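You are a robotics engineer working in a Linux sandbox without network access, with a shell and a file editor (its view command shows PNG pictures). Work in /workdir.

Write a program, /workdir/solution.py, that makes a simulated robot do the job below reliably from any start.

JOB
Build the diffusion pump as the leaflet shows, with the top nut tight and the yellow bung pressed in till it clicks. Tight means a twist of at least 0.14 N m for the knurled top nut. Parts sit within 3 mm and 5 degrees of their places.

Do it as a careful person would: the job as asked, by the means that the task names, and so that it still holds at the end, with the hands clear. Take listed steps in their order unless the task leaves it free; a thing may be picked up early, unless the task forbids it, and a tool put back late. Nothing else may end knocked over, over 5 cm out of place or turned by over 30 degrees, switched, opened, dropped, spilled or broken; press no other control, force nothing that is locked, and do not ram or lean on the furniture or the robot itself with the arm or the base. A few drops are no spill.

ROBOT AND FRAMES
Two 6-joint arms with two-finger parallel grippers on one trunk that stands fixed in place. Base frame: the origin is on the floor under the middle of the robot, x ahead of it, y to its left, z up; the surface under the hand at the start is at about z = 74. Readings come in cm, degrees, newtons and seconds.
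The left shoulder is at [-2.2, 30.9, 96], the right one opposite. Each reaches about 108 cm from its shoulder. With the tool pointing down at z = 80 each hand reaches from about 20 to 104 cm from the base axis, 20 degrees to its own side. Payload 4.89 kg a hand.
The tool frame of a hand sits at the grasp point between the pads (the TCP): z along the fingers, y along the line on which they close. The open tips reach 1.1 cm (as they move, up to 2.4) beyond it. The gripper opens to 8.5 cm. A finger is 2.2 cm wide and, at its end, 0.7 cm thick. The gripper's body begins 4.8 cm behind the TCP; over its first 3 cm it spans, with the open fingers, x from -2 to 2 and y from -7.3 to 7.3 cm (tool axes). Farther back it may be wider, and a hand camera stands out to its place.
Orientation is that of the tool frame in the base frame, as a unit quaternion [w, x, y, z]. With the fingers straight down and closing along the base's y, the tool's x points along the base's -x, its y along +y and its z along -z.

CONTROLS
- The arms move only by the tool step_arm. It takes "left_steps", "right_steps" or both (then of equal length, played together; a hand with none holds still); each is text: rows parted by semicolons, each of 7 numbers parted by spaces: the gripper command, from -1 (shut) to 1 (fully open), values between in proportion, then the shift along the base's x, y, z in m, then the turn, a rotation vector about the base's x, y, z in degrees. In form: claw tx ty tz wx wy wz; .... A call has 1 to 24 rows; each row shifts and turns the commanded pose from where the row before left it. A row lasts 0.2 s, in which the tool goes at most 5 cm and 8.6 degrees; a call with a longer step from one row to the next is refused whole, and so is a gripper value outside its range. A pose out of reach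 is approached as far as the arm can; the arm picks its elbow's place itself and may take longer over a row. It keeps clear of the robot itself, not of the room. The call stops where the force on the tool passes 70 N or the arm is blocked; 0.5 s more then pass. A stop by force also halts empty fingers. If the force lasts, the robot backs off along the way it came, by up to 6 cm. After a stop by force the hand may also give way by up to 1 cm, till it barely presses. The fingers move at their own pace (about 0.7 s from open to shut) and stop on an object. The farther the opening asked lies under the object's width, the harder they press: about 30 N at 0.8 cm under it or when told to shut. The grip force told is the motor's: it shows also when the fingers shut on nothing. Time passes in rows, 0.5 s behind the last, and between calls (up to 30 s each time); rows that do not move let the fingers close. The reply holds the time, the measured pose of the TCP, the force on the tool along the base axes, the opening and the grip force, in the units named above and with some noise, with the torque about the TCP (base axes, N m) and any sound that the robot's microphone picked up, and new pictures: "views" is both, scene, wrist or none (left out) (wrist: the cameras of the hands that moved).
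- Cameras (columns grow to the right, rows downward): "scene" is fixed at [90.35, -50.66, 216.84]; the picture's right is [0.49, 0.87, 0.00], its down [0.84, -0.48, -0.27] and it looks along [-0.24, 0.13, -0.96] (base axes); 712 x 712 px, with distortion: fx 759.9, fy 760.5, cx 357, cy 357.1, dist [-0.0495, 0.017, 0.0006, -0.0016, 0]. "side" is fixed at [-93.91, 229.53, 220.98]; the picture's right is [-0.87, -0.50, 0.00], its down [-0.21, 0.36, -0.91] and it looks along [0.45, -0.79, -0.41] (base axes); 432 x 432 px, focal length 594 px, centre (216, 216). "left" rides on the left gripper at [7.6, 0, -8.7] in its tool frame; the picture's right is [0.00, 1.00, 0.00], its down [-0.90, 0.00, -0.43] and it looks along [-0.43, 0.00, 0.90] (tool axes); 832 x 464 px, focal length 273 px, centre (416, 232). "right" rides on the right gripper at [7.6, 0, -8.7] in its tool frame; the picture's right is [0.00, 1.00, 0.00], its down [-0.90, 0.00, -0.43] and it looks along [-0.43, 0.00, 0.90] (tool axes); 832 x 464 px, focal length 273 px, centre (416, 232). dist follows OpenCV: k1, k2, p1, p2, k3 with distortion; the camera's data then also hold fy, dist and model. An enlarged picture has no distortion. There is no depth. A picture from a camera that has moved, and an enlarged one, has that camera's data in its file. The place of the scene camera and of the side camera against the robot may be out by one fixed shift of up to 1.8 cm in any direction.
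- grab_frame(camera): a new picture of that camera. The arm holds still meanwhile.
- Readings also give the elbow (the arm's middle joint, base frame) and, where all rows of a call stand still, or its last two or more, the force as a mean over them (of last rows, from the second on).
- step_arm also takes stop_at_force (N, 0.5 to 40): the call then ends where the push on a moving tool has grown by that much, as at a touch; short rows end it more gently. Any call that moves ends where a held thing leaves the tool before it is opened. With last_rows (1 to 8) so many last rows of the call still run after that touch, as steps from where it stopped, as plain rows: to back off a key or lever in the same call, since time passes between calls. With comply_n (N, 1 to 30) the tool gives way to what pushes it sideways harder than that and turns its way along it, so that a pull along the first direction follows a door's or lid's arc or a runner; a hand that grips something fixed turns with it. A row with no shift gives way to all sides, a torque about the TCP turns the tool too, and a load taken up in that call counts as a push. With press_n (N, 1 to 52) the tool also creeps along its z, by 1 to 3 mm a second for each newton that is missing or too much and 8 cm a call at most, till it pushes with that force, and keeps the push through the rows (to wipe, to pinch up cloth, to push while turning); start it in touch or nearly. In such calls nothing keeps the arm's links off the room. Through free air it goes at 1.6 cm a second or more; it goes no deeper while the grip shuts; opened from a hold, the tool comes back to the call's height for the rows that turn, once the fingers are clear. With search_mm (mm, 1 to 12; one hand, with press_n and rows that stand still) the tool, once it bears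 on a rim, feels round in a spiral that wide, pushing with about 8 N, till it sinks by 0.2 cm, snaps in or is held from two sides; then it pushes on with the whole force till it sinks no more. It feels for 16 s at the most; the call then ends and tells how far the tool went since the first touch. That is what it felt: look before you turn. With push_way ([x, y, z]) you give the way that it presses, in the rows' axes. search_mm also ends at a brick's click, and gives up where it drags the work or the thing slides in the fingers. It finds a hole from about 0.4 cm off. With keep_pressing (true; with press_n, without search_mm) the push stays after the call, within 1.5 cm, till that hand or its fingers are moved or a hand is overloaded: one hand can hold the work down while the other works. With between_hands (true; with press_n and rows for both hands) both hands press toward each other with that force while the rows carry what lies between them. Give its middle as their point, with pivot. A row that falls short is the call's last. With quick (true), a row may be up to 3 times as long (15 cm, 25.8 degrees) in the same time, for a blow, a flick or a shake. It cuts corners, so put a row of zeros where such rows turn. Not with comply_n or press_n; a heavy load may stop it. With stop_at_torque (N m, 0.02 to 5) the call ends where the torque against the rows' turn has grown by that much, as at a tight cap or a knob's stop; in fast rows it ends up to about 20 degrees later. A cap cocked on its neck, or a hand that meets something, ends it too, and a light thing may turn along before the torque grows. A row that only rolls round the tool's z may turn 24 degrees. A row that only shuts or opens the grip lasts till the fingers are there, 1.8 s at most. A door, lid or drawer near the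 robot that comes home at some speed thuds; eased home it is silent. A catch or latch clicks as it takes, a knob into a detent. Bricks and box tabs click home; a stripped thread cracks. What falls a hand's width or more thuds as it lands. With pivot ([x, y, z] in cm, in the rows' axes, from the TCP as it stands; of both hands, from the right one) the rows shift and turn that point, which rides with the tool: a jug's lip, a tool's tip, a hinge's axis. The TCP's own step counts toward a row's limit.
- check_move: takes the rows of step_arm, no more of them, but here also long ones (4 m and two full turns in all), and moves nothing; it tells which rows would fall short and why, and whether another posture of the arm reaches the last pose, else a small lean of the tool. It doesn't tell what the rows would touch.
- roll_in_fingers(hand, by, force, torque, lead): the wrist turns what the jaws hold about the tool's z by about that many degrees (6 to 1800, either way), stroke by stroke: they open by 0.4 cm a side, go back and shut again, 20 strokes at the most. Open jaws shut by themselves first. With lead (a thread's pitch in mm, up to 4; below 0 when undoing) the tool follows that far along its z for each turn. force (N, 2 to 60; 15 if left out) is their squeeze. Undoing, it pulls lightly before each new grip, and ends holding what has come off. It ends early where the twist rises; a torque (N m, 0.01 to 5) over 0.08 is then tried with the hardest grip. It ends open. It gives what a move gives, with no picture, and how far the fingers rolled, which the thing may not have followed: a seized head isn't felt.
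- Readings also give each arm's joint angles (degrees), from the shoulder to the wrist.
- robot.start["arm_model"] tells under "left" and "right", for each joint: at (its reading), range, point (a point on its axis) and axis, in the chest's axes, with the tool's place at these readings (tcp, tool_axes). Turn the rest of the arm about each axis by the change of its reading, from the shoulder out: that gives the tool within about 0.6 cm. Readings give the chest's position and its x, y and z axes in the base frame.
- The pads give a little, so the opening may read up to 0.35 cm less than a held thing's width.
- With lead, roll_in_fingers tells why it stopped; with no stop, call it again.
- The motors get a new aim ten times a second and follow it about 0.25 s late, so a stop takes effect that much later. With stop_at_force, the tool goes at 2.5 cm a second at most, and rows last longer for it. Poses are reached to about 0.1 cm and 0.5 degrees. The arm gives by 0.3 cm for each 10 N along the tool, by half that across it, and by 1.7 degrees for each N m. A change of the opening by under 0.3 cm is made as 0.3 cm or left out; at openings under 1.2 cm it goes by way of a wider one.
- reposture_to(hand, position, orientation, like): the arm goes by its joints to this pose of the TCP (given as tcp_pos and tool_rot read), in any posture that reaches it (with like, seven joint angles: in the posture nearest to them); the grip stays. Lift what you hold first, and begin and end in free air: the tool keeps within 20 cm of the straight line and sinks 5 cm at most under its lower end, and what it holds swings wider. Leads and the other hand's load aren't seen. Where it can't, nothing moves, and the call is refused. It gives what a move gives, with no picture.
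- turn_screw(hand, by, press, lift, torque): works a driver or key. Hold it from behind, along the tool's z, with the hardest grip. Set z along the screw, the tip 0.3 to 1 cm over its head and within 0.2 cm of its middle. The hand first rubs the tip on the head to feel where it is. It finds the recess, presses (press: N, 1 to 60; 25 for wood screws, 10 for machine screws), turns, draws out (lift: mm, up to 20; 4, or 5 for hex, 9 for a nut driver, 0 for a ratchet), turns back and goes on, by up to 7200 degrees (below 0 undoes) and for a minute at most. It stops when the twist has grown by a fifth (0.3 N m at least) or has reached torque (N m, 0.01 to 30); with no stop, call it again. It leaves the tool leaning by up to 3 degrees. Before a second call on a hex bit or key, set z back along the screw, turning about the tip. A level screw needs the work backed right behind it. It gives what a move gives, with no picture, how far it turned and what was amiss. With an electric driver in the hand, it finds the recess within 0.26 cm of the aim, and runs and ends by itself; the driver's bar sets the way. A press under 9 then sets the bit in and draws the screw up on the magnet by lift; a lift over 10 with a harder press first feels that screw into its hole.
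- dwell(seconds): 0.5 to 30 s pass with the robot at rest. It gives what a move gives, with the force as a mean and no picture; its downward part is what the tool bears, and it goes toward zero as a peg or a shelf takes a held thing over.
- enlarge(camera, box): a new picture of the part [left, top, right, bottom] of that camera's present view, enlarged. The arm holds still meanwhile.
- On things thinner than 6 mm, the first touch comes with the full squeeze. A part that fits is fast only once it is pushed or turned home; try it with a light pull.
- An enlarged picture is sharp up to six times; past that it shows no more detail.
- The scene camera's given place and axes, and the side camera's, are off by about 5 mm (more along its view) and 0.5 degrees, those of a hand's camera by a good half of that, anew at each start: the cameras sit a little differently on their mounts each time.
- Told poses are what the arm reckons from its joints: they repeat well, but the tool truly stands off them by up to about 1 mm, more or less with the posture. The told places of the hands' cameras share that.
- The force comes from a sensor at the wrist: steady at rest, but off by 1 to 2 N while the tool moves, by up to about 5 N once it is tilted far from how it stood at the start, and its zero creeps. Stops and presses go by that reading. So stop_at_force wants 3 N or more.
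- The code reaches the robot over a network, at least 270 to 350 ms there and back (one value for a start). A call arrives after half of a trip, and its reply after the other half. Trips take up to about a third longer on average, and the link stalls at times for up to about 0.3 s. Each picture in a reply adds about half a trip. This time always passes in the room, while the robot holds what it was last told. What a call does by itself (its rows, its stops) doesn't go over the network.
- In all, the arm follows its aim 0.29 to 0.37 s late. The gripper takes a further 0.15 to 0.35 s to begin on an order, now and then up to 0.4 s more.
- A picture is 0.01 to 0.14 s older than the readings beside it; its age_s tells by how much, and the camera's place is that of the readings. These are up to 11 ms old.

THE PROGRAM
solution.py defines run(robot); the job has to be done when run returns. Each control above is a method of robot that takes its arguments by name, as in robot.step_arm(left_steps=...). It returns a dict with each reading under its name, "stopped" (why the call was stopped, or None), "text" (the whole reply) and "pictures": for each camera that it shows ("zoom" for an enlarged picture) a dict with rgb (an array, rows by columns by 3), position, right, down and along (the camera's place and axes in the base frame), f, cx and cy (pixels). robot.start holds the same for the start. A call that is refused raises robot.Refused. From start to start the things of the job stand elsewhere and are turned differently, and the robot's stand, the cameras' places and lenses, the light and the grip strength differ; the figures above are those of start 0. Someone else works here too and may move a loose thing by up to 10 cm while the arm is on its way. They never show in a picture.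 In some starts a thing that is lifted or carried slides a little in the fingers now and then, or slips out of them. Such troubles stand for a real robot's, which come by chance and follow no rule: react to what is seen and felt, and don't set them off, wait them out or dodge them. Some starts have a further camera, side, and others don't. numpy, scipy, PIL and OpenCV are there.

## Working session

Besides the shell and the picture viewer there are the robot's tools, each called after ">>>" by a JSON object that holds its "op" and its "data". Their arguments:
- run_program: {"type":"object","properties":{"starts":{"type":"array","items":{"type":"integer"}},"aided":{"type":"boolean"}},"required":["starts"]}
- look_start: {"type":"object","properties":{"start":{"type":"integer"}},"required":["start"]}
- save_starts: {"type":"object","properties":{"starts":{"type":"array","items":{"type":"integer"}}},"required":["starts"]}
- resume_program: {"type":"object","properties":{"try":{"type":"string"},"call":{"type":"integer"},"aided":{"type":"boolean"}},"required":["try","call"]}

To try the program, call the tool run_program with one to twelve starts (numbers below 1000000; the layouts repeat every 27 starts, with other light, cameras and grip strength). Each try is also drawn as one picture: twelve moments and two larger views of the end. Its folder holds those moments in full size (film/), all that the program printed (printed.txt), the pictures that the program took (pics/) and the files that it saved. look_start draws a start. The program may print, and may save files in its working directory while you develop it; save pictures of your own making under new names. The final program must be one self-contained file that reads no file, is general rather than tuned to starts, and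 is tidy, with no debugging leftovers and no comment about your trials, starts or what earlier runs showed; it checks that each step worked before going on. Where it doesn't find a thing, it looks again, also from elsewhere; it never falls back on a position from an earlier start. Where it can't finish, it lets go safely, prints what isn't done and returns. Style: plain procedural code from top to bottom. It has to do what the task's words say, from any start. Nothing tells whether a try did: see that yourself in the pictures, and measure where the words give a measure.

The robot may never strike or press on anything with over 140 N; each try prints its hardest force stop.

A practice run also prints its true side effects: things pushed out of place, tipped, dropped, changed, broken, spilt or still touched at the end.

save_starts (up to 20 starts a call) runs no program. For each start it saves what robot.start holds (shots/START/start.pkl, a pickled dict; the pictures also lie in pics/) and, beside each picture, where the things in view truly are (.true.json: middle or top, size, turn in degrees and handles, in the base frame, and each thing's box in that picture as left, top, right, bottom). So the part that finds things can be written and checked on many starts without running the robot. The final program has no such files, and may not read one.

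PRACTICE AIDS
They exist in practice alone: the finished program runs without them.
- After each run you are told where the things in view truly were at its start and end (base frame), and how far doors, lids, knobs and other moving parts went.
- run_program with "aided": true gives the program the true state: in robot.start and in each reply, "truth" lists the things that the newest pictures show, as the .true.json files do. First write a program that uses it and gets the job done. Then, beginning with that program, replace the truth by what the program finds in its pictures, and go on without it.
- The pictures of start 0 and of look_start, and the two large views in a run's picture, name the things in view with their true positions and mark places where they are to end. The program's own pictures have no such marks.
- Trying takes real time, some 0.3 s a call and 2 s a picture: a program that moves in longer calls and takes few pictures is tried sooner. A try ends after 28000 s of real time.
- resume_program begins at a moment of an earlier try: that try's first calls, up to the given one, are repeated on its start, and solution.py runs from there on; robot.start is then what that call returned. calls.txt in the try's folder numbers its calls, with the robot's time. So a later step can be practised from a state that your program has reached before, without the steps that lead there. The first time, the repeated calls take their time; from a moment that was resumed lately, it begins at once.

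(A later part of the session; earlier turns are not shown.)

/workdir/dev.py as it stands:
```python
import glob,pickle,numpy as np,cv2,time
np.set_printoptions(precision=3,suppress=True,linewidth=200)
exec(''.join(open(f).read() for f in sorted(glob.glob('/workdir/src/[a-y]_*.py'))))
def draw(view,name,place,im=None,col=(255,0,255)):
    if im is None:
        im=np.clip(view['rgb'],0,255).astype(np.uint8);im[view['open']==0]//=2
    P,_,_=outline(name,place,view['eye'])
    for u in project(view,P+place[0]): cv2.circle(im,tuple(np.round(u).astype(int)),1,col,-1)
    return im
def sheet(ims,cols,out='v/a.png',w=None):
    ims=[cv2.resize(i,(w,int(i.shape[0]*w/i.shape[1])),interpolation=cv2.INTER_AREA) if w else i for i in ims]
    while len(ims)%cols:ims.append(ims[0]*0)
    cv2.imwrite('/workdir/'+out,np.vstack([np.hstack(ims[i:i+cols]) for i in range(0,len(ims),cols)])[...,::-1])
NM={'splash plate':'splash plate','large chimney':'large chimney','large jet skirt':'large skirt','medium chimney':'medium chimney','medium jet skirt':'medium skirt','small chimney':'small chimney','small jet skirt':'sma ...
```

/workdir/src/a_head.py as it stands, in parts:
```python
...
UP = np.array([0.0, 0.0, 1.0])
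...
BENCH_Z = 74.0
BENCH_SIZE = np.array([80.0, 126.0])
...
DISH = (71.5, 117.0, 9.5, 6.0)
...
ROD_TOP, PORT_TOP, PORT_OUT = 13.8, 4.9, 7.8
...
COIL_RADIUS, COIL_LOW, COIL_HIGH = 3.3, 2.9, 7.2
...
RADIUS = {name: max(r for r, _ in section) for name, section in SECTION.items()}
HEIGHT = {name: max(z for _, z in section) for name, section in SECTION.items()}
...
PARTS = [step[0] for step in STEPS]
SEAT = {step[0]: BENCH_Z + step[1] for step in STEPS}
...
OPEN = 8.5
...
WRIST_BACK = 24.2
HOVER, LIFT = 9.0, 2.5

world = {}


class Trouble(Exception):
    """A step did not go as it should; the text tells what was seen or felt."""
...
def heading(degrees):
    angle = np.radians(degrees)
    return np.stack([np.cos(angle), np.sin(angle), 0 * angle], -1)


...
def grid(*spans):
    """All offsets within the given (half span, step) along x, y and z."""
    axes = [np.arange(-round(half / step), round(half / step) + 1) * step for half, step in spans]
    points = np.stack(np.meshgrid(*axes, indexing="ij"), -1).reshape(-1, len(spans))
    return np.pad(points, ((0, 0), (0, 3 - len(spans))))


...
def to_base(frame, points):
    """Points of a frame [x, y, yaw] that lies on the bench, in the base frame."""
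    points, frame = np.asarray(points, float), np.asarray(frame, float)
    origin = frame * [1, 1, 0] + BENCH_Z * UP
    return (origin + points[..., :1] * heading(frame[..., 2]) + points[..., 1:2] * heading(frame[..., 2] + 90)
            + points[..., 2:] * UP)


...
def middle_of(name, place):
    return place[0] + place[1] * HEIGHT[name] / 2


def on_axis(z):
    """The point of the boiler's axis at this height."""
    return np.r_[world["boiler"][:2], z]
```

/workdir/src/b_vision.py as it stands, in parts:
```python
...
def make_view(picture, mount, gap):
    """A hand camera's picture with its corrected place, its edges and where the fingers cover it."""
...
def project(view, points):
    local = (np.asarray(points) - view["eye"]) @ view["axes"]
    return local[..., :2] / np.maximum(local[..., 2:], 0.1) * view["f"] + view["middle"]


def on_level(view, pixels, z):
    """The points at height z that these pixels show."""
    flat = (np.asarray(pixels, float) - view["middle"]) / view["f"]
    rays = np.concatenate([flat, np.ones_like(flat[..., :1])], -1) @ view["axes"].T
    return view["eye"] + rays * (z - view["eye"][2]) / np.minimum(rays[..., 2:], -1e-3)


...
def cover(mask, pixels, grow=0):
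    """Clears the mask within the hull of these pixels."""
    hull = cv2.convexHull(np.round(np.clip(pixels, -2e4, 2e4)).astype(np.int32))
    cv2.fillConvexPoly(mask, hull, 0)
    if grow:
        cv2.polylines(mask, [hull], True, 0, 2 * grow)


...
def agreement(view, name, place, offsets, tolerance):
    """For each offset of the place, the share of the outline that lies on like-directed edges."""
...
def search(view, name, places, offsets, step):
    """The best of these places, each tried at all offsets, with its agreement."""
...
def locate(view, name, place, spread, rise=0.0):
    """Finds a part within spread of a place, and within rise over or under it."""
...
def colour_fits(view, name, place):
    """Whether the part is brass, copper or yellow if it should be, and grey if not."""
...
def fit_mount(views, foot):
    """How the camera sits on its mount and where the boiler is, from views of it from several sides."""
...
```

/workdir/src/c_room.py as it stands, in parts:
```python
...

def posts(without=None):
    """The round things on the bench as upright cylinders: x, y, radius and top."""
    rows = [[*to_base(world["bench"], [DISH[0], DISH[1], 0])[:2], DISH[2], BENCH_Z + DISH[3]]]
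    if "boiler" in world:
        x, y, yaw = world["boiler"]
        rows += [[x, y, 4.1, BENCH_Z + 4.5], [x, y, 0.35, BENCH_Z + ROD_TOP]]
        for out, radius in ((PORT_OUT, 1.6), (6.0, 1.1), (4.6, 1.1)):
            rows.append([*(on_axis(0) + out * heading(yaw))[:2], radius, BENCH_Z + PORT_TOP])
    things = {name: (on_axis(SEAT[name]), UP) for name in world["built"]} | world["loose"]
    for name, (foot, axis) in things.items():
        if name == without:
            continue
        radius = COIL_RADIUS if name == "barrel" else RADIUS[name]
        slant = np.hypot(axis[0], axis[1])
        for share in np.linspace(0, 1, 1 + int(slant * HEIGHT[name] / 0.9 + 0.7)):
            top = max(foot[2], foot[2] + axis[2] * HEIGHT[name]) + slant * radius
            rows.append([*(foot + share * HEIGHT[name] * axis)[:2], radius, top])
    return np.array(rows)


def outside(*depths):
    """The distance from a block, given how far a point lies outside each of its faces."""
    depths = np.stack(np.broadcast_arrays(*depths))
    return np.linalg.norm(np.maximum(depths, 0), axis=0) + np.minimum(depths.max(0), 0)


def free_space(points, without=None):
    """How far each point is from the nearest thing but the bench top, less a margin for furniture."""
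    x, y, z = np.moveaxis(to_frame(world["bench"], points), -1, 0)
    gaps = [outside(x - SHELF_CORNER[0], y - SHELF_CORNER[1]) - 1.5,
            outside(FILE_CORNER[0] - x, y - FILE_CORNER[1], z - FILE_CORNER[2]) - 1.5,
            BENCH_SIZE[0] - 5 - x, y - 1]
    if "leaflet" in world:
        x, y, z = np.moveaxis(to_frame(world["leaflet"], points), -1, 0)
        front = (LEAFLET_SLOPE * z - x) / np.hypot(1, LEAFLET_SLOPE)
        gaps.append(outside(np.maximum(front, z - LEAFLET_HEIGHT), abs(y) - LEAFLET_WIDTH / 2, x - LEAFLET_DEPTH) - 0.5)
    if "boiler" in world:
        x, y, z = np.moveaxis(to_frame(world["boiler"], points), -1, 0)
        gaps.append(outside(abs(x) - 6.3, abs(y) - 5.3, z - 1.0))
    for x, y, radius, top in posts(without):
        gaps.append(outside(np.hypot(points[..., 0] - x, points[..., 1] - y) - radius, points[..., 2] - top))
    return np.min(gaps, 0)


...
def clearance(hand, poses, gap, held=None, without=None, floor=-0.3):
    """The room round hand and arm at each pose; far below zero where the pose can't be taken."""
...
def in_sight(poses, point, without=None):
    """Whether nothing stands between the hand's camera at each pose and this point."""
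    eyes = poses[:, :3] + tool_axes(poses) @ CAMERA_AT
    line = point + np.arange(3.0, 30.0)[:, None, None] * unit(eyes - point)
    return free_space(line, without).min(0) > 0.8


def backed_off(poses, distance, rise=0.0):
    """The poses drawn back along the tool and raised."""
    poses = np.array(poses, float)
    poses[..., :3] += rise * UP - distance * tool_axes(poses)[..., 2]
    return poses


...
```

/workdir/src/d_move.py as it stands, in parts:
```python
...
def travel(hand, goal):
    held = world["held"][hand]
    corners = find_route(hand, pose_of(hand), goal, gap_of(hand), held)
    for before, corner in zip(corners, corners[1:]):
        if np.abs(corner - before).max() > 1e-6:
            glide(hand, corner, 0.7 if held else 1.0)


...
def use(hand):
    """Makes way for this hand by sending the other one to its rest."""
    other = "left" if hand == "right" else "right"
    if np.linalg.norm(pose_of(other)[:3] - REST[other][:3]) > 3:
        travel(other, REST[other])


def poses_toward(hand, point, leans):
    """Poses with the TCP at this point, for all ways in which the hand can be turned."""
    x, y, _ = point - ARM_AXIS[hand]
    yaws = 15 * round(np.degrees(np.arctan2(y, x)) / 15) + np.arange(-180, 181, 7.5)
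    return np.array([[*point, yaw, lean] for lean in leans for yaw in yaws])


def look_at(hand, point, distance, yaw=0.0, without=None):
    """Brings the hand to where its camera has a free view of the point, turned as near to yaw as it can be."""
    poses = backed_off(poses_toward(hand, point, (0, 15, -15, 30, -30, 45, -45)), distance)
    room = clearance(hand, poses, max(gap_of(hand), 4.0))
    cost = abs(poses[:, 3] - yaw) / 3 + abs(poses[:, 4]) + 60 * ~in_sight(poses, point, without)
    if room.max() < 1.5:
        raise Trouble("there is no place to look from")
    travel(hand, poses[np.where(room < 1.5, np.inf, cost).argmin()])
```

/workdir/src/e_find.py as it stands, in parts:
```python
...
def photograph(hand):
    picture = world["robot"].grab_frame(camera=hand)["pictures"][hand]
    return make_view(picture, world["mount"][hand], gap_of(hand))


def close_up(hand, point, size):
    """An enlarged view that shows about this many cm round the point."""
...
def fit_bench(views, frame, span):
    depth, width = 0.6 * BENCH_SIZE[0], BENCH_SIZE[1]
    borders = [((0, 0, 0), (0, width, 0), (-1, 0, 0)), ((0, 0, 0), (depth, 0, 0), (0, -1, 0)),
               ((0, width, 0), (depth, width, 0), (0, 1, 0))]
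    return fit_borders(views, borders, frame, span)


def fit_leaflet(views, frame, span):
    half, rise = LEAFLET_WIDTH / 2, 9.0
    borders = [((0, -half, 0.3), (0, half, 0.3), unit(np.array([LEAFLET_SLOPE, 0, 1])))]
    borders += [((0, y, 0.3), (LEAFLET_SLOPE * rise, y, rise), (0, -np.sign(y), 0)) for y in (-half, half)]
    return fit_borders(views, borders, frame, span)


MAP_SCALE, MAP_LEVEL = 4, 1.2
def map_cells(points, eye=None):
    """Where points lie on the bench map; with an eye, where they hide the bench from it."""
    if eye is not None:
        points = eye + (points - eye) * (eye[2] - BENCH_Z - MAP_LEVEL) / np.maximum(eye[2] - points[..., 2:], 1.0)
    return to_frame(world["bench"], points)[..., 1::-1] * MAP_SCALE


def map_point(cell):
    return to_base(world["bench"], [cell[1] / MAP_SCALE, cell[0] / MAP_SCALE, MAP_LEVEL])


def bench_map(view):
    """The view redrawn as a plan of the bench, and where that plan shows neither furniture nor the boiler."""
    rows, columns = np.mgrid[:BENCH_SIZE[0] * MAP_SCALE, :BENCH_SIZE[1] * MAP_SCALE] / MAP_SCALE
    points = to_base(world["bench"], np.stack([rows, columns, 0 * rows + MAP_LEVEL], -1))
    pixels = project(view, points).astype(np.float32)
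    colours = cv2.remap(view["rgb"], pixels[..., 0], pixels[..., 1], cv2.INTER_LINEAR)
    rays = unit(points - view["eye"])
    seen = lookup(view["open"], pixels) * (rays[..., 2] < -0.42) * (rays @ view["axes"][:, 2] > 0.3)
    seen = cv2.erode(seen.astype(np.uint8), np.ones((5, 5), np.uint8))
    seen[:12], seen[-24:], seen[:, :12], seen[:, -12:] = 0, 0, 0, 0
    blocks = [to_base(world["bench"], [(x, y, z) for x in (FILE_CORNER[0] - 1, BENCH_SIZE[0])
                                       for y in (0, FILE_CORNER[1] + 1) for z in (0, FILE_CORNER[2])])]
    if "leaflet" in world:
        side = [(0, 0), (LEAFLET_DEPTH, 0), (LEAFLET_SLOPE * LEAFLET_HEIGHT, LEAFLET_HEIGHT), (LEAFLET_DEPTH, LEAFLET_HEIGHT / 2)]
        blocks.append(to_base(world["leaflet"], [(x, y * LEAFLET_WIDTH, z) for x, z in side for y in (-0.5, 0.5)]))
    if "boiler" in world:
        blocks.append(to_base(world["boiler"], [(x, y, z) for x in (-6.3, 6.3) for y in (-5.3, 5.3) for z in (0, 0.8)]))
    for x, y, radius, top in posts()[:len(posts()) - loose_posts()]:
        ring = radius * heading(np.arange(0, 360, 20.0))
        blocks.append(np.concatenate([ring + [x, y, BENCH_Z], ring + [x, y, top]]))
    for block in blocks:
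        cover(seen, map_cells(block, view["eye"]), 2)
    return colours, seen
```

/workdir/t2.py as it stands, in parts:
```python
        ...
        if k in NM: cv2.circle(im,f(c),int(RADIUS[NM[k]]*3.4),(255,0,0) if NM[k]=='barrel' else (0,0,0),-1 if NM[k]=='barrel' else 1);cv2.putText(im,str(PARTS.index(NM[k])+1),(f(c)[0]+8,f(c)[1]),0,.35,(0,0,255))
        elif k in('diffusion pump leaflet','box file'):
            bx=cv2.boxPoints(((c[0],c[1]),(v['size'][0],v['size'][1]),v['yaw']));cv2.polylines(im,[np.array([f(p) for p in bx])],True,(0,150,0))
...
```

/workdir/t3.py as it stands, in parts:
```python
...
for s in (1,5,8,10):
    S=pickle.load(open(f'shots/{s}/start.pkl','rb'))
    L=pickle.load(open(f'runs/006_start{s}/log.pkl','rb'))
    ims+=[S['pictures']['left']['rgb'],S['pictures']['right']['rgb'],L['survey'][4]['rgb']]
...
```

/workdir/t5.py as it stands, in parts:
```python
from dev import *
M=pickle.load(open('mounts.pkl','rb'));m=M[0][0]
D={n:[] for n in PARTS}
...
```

```bash
cd /workdir && python3 - <<'E'
p='src/c_room.py';s=open(p).read()
a=s.index('def posts(');b=s.index('def outside(')
s=s[:a]+'''def part_posts(name, place):
    """Upright cylinders that hold the part: x, y, radius and top."""
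    foot, axis = place
    radius = COIL_RADIUS if name == "barrel" else RADIUS[name]
    slant = np.hypot(axis[0], axis[1])
    top = max(foot[2], foot[2] + axis[2] * HEIGHT[name]) + slant * radius
    shares = np.linspace(0, 1, 1 + int(slant * HEIGHT[name] / 0.9 + 0.7))
    return [(*(foot + share * HEIGHT[name] * axis)[:2], radius, top) for share in shares]


def fixed_posts():
    """Upright cylinders that hold the dish, the boiler and what is built on it."""
    posts = [(*to_base(world["bench"], [DISH[0], DISH[1], 0])[:2], DISH[2], BENCH_Z + DISH[3])]
    if "boiler" in world:
        x, y, yaw = world["boiler"]
        posts += [(x, y, 4.1, BENCH_Z + 4.5), (x, y, 0.35, BENCH_Z + ROD_TOP)]
        for out, radius in ((PORT_OUT, 1.6), (6.0, 1.1), (4.6, 1.1)):
            posts.append((*(on_axis(0) + out * heading(yaw))[:2], radius, BENCH_Z + PORT_TOP))
    return posts + [post for name in world["built"] for post in part_posts(name, (on_axis(SEAT[name]), UP))]


'''+s[b:]
s=s.replace('''    for x, y, radius, top in posts(without):
''','''    loose = [post for name, place in world["loose"].items() if name != without for post in part_posts(name, place)]
    for x, y, radius, top in fixed_posts() + loose:
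''')
open(p,'w').write(s)
p='src/e_find.py';s=open(p).read()
a=s.index('    for x, y, radius, top in posts()')
s=s[:a]+'''    for block in blocks:
        cover(seen, map_cells(block, view["eye"]), 2)
    hide(seen, fixed_posts(), view["eye"])
    return colours, seen


def hide(mask, posts, eye, grow=2):
    for x, y, radius, top in posts:
        ring = radius * heading(np.arange(0, 360, 20.0))
        cover(mask, map_cells(np.concatenate([ring + [x, y, BENCH_Z], ring + [x, y, top]]), eye), grow)


def patches(mask, least):
    """The middles of the mask's patches of at least so many square cm, the largest first."""
    _, _, stats, middles = cv2.connectedComponentsWithStats(mask.astype(np.uint8))
    areas = stats[1:, cv2.CC_STAT_AREA] / MAP_SCALE ** 2
    return [map_point(middles[1 + index]) for index in np.argsort(-areas) if areas[index] >= least]


def standing_out(colours, seen):
    """Where the plan is brighter or more coloured than the bench round it."""
    value = colours.max(2)
    ground = cv2.medianBlur(np.where(seen > 0, value, np.median(value[seen > 0])).astype(np.uint8), 11 * MAP_SCALE + 1)
    marked = (seen > 0) & ((value > 1.3 * ground + 14) | (colours[..., 0] - colours[..., 2] > 0.4 * value + 10))
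    return cv2.morphologyEx(marked.astype(np.uint8), cv2.MORPH_CLOSE, np.ones((3, 3), np.uint8))


def find_cell():
    """Finds the bench, the leaflet and the boiler's blue plate. Gives the boiler's rough foot."""
    views = [make_view(world["robot"].start["pictures"][hand], np.zeros(6), OPEN) for hand in ("right", "left")]
    world["bench"], _ = fit_bench(views, np.array([35.0, -80.0, 0.0]), 36)
    use("right")
    for spot in ((25, 63, 0), (35, 50, 0), (35, 76, 0), (18, 70, 0)):
        travel("right", np.r_[to_base(world["bench"], spot)[:2], BENCH_Z + 38, 0, 15])
        views.append(photograph("right"))
        world["bench"], bench_contrast = fit_bench(views, world["bench"], 5)
        middle = to_base(world["bench"], [BENCH_SIZE[0] - 28, BENCH_SIZE[1] / 2, 0])
        world["leaflet"], leaflet_contrast = fit_leaflet(views[2:], np.r_[middle[:2], world["bench"][2]], 24)
        colours, seen = bench_map(views[-1])
        blue = (seen > 0) & (colours[..., 2] > 1.4 * colours[..., 0] + 12)
        plates = patches(cv2.morphologyEx(blue.astype(np.uint8), cv2.MORPH_CLOSE, np.ones((35, 35), np.uint8)), 30)
        if bench_contrast > 0.3 and leaflet_contrast > 0.4 and plates:
            foot = np.r_[plates[0][:2], BENCH_Z]
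            score, (foot, _) = locate(close_up("right", foot + 4 * UP, 22), "boiler", (foot, UP), 4.0, 1.0)
            if score > 0.35:
                return np.r_[foot[:2], BENCH_Z]
    raise Trouble("the bench, the leaflet and the boiler were not all found")


def measure_boiler(foot):
    """Looks at the boiler from several sides, to learn its axis and how the right camera sits on the hand."""
    world["boiler"] = np.r_[foot[:2], world["bench"][2] - 90]
    for swing in (0, 30, -30):
        views = []
        for yaw, back, side, height in ((0, 2, 0, 28), (-90, 2, 0, 23), (0, 2, 7, 22), (90, 2, 0, 23), (0, 0, 0, 20)):
            pose = np.r_[to_base([*foot[:2], yaw + swing], [-back, side, height]), yaw + swing, 0]
            if clearance("right", pose, OPEN) > 1.5:
                travel("right", pose)
                views.append(close_up("right", foot + 8 * UP, 0.7 * height))
        if len(views) >= 3:
            mount, feet, scores = fit_mount(views, foot)
            if min(scores) > 0.45:
                break
    else:
        raise Trouble("the boiler could not be measured")
    angles = np.arange(-180, 180, 1.5)
    ports = PORT_OUT * heading(angles)
    fits = sum(agreement(view, "port", (foot + PORT_TOP * UP, UP), ports, 6.0) for view, foot in zip(views, feet))
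    world["mount"]["right"], world["boiler"] = mount, np.r_[feet[-1][:2], angles[fits.argmax()]]


def recognise(view, point, spread):
    """The unbuilt small part that best fits the view near this point: its agreement, name and place."""
    best = (0.0, None, None)
    for name in PARTS:
        if name != "barrel" and name not in world["built"]:
            score, place = locate(view, name, (np.r_[point[:2], BENCH_Z], UP), spread)
            if score > best[0] and colour_fits(view, name, place):
                best = (score, name, place)
    return best


def find_barrel(hand, view, points):
    """Looks whether the barrel stands where it would show at one of these points."""
    best = (0.3, None)
    for point in points:
        feet = on_level(view, np.tile(project(view, point), (3, 1)), BENCH_Z + np.array([[4.0], [8.0], [12.0]]))
        score, place = search(view, "barrel", [(np.r_[foot[:2], BENCH_Z], UP) for foot in feet], grid((3.5, 0.3), (3.5, 0.3)), 0.3)
        if score > best[0] and colour_fits(view, "barrel", place):
            best = (score, place)
    if best[1] is not None:
        measure(hand, "barrel", best[1])


def measure(hand, name, place):
    """Takes a close look at a part near this place and notes where it is. Tells whether it was there."""
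    middle = middle_of(name, place)
    if name == "barrel":
        view = close_up(hand, middle, 17)
        score, place = locate(view, name, place, 1.5)
        found = name if colour_fits(view, name, place) else None
    else:
        score, found, place = recognise(close_up(hand, middle, 2 * RADIUS[name] + 4), middle, 1.5)
    if found and score > GOOD_FIT:
        note_loose(found, place)
    return found == name and score > GOOD_FIT


def note_loose(name, place):
    """Notes a part's place, and forgets any other part that was thought to be there."""
    for other, other_place in list(world["loose"].items()):
        if np.linalg.norm((middle_of(other, other_place) - middle_of(name, place))[:2]) < 0.7 * (RADIUS[name] + RADIUS[other]):
            del world["loose"][other]
    world["loose"][name] = place


def scan(hand):
    """Brings the list of loose parts up to date with what the hand's camera sees."""
    view = photograph(hand)
    colours, seen = bench_map(view)
    marked = standing_out(colours, seen)

    def unexplained():
        rest = marked.copy()
        hide(rest, [post for item in world["loose"].items() for post in part_posts(*item)], view["eye"], 3)
        return patches(rest, 0.9)

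    for name, place in list(world["loose"].items()):
        if name in world["loose"] and plainly_gone(view, seen, marked, name, place) and not measure(hand, name, place):
            world["loose"].pop(name, None)
    if "barrel" not in world["built"]:
        find_barrel(hand, view, unexplained())
    tried = []
    while len(tried) < 16:
        fresh = [point for point in unexplained() if all(np.linalg.norm(point - old) > 1 for old in tried)]
        if not fresh:
            return
        tried.append(fresh[0])
        score, name, place = recognise(close_up(hand, fresh[0], 9), fresh[0], 2.0)
        if score > GOOD_FIT:
            note_loose(name, place)


def plainly_gone(view, seen, marked, name, place):
    """Whether the part's place is in full view and shows no part."""
    spot, free = np.ones_like(seen), seen.copy()
    hide(spot, part_posts(name, place), view["eye"], 0)
    hide(free, [post for item in world["loose"].items() if item[0] != name for post in part_posts(*item)], view["eye"])
    spot = spot == 0
    return spot.any() and free[spot].mean() > 0.9 and marked[spot].mean() < 0.1


def survey(wanted):
    """Looks over the bench, from ever new places, until the wanted parts are found."""
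    spots = [(x, y, 0) for x, y in ((40, 63), (42, 36), (42, 92), (60, 30), (60, 98), (20, 40), (20, 86))]
    lost = [world["last seen"][name] * [1, 1, 0] + BENCH_Z * UP for name in wanted if name in world["last seen"]]
    use("right")
    for yaw, distance in ((0, 32), (70, 24), (-70, 24), (140, 30)):
        for point in lost + list(to_base(world["bench"], spots)):
            if all(name in world["loose"] for name in wanted):
                return
            if look_at("right", point, distance, yaw):
                scan("right")
'''
open(p,'w').write(s)
p='src/d_move.py';s=open(p).read()
a=s.index('def look_at')
s=s[:a]+'''def look_at(hand, point, distance, yaw=0.0, without=None):
    """Brings the hand to a free view of the point, turned as near to yaw as it can be. Tells whether it could."""
    poses = backed_off(poses_toward(hand, point, (0, 15, -15, 30, -30, 45, -45)), distance)
    room = clearance(hand, poses, OPEN)
    cost = abs(poses[:, 3] - yaw) / 3 + abs(poses[:, 4]) + 60 * ~in_sight(poses, point, without)
    if room.max() > 1.5:
        travel(hand, poses[np.where(room > 1.5, cost, np.inf).argmin()])
    return room.max() > 1.5
'''
open(p,'w').write(s)
p='src/a_head.py';s=open(p).read()
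s=s.replace('HOVER, LIFT = 9.0, 2.5\n','HOVER, LIFT = 9.0, 2.5\n\n# The share of a part\'s outline that has to lie on edges of the picture.\nGOOD_FIT = 0.45\n')
open(p,'w').write(s)
E
cat > t6.py <<'E'
from dev import *
M=pickle.load(open('mounts.pkl','rb'));ims=[]
for s in range(12):
    S=pickle.load(open(f'shots/{s}/start.pkl','rb'));L=pickle.load(open(f'runs/006_start{s}/log.pkl','rb'));t=time.time()
    world.clear();world.update(built=[],loose={})
    views=[make_view(S['pictures'][h],np.zeros(6),8.5) for h in('right','left')]
    world['bench'],c=fit_bench(views,np.array([35.,-80,0]),36);t1=time.time()-t
    v=make_view(L['survey'][1],np.zeros(6),8.5);v2=make_view(L['survey'][4],np.zeros(6),8.5)
    mid=to_base(world['bench'],[52,63,0])
    world['leaflet'],c2=fit_leaflet([v],np.r_[mid[:2],world['bench'][2]],24)
    T=L['truth']['diffusion pump leaflet']
    colours,seen=bench_map(v)
    blue = (seen > 0) & (colours[..., 2] > 1.4 * colours[..., 0] + 12)
    pl=patches(cv2.morphologyEx(blue.astype(np.uint8), cv2.MORPH_CLOSE, np.ones((35, 35), np.uint8)), 30)
    b=M[s][1][2]
    print(s,world['bench']-[b[0]-66.6,b[1]+31,0],round(c,2),world['leaflet']-[T['centre'][0]-9.65,T['centre'][1],T['yaw']+90],round(c2,2),[p[:2]-b[:2] for p in pl],round(t1,1),round(time.time()-t,1))
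    world['boiler']=np.r_[b[:2],-90]
    v=make_view(L['survey'][4 if s%2 else 1],M[s][0],8.5)
    colours,seen=bench_map(v);mk=standing_out(colours,seen)
    im=colours.clip(0,255).astype(np.uint8);im[seen==0]//=3
    cs,_=cv2.findContours(mk,cv2.RETR_LIST,cv2.CHAIN_APPROX_NONE);cv2.drawContours(im,cs,-1,(255,0,255),1)
    ims.append(im)
sheet(ims,3)
E
python3 t6.py
```

```text
0 [ 24.841 -94.792   0.7  ] 0.39 [0.026 5.581 1.4  ] 0.67 [array([-0.511,  0.104])] 0.8 0.9
1 [ 24.173 -94.431   0.   ] 0.27 [-0.2 -0.1 -1.1] 0.75 [array([-0.862,  0.13 ])] 0.8 0.8
2 [ 36.665 -93.966   0.   ] 0.18 [-0.15 -2.1   0.1 ] 0.72 [array([-0.309, -0.023])] 0.7 0.8
3 [ 23.207 -93.124  -0.7  ] 0.34 [ 0.016  0.66  -0.8  ] 0.78 [array([-0.58 ,  0.562])] 0.7 0.8
4 [ 38.178 -93.696  -0.4  ] 0.18 [-0.411  0.785 -0.4  ] 0.79 [array([-0.683,  0.376])] 0.7 0.8
5 [ 24.409 -94.24    0.   ] 0.29 [ 0.15  0.05 -0.1 ] 0.68 [array([-0.509,  0.284])] 0.7 0.8
6 [ 39.793 -93.515  -1.7  ] 0.16 [-0.104 -2.62   1.2  ] 0.77 [array([-0.471, -0.054])] 0.7 0.8
7 [ 24.476 -94.408   0.   ] 0.36 [-0.45 -0.5  -0.4 ] 0.8 [array([-0.851, -0.159])] 0.7 0.8
8 [ 24.011 -94.104   0.   ] 0.29 [-0.35 -0.3   0.1 ] 0.77 [array([-2.452,  0.065])] 0.7 0.8
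9 [ 37.722 -94.397  -1.   ] 0.2 [-0.458 -1.317 -0.3  ] 0.77 [array([-0.744, -0.195])] 0.7 0.8
10 [ 25.115 -94.408   0.6  ] 0.44 [-0.213  0.641 -0.1  ] 0.78 [array([-0.843,  0.158])] 0.7 0.8
11 [ 44.131 -94.215   0.6  ] 0.24 [-0.763  0.191 -1.5  ] 0.79 [array([-1.062,  0.022])] 0.8 0.9
```

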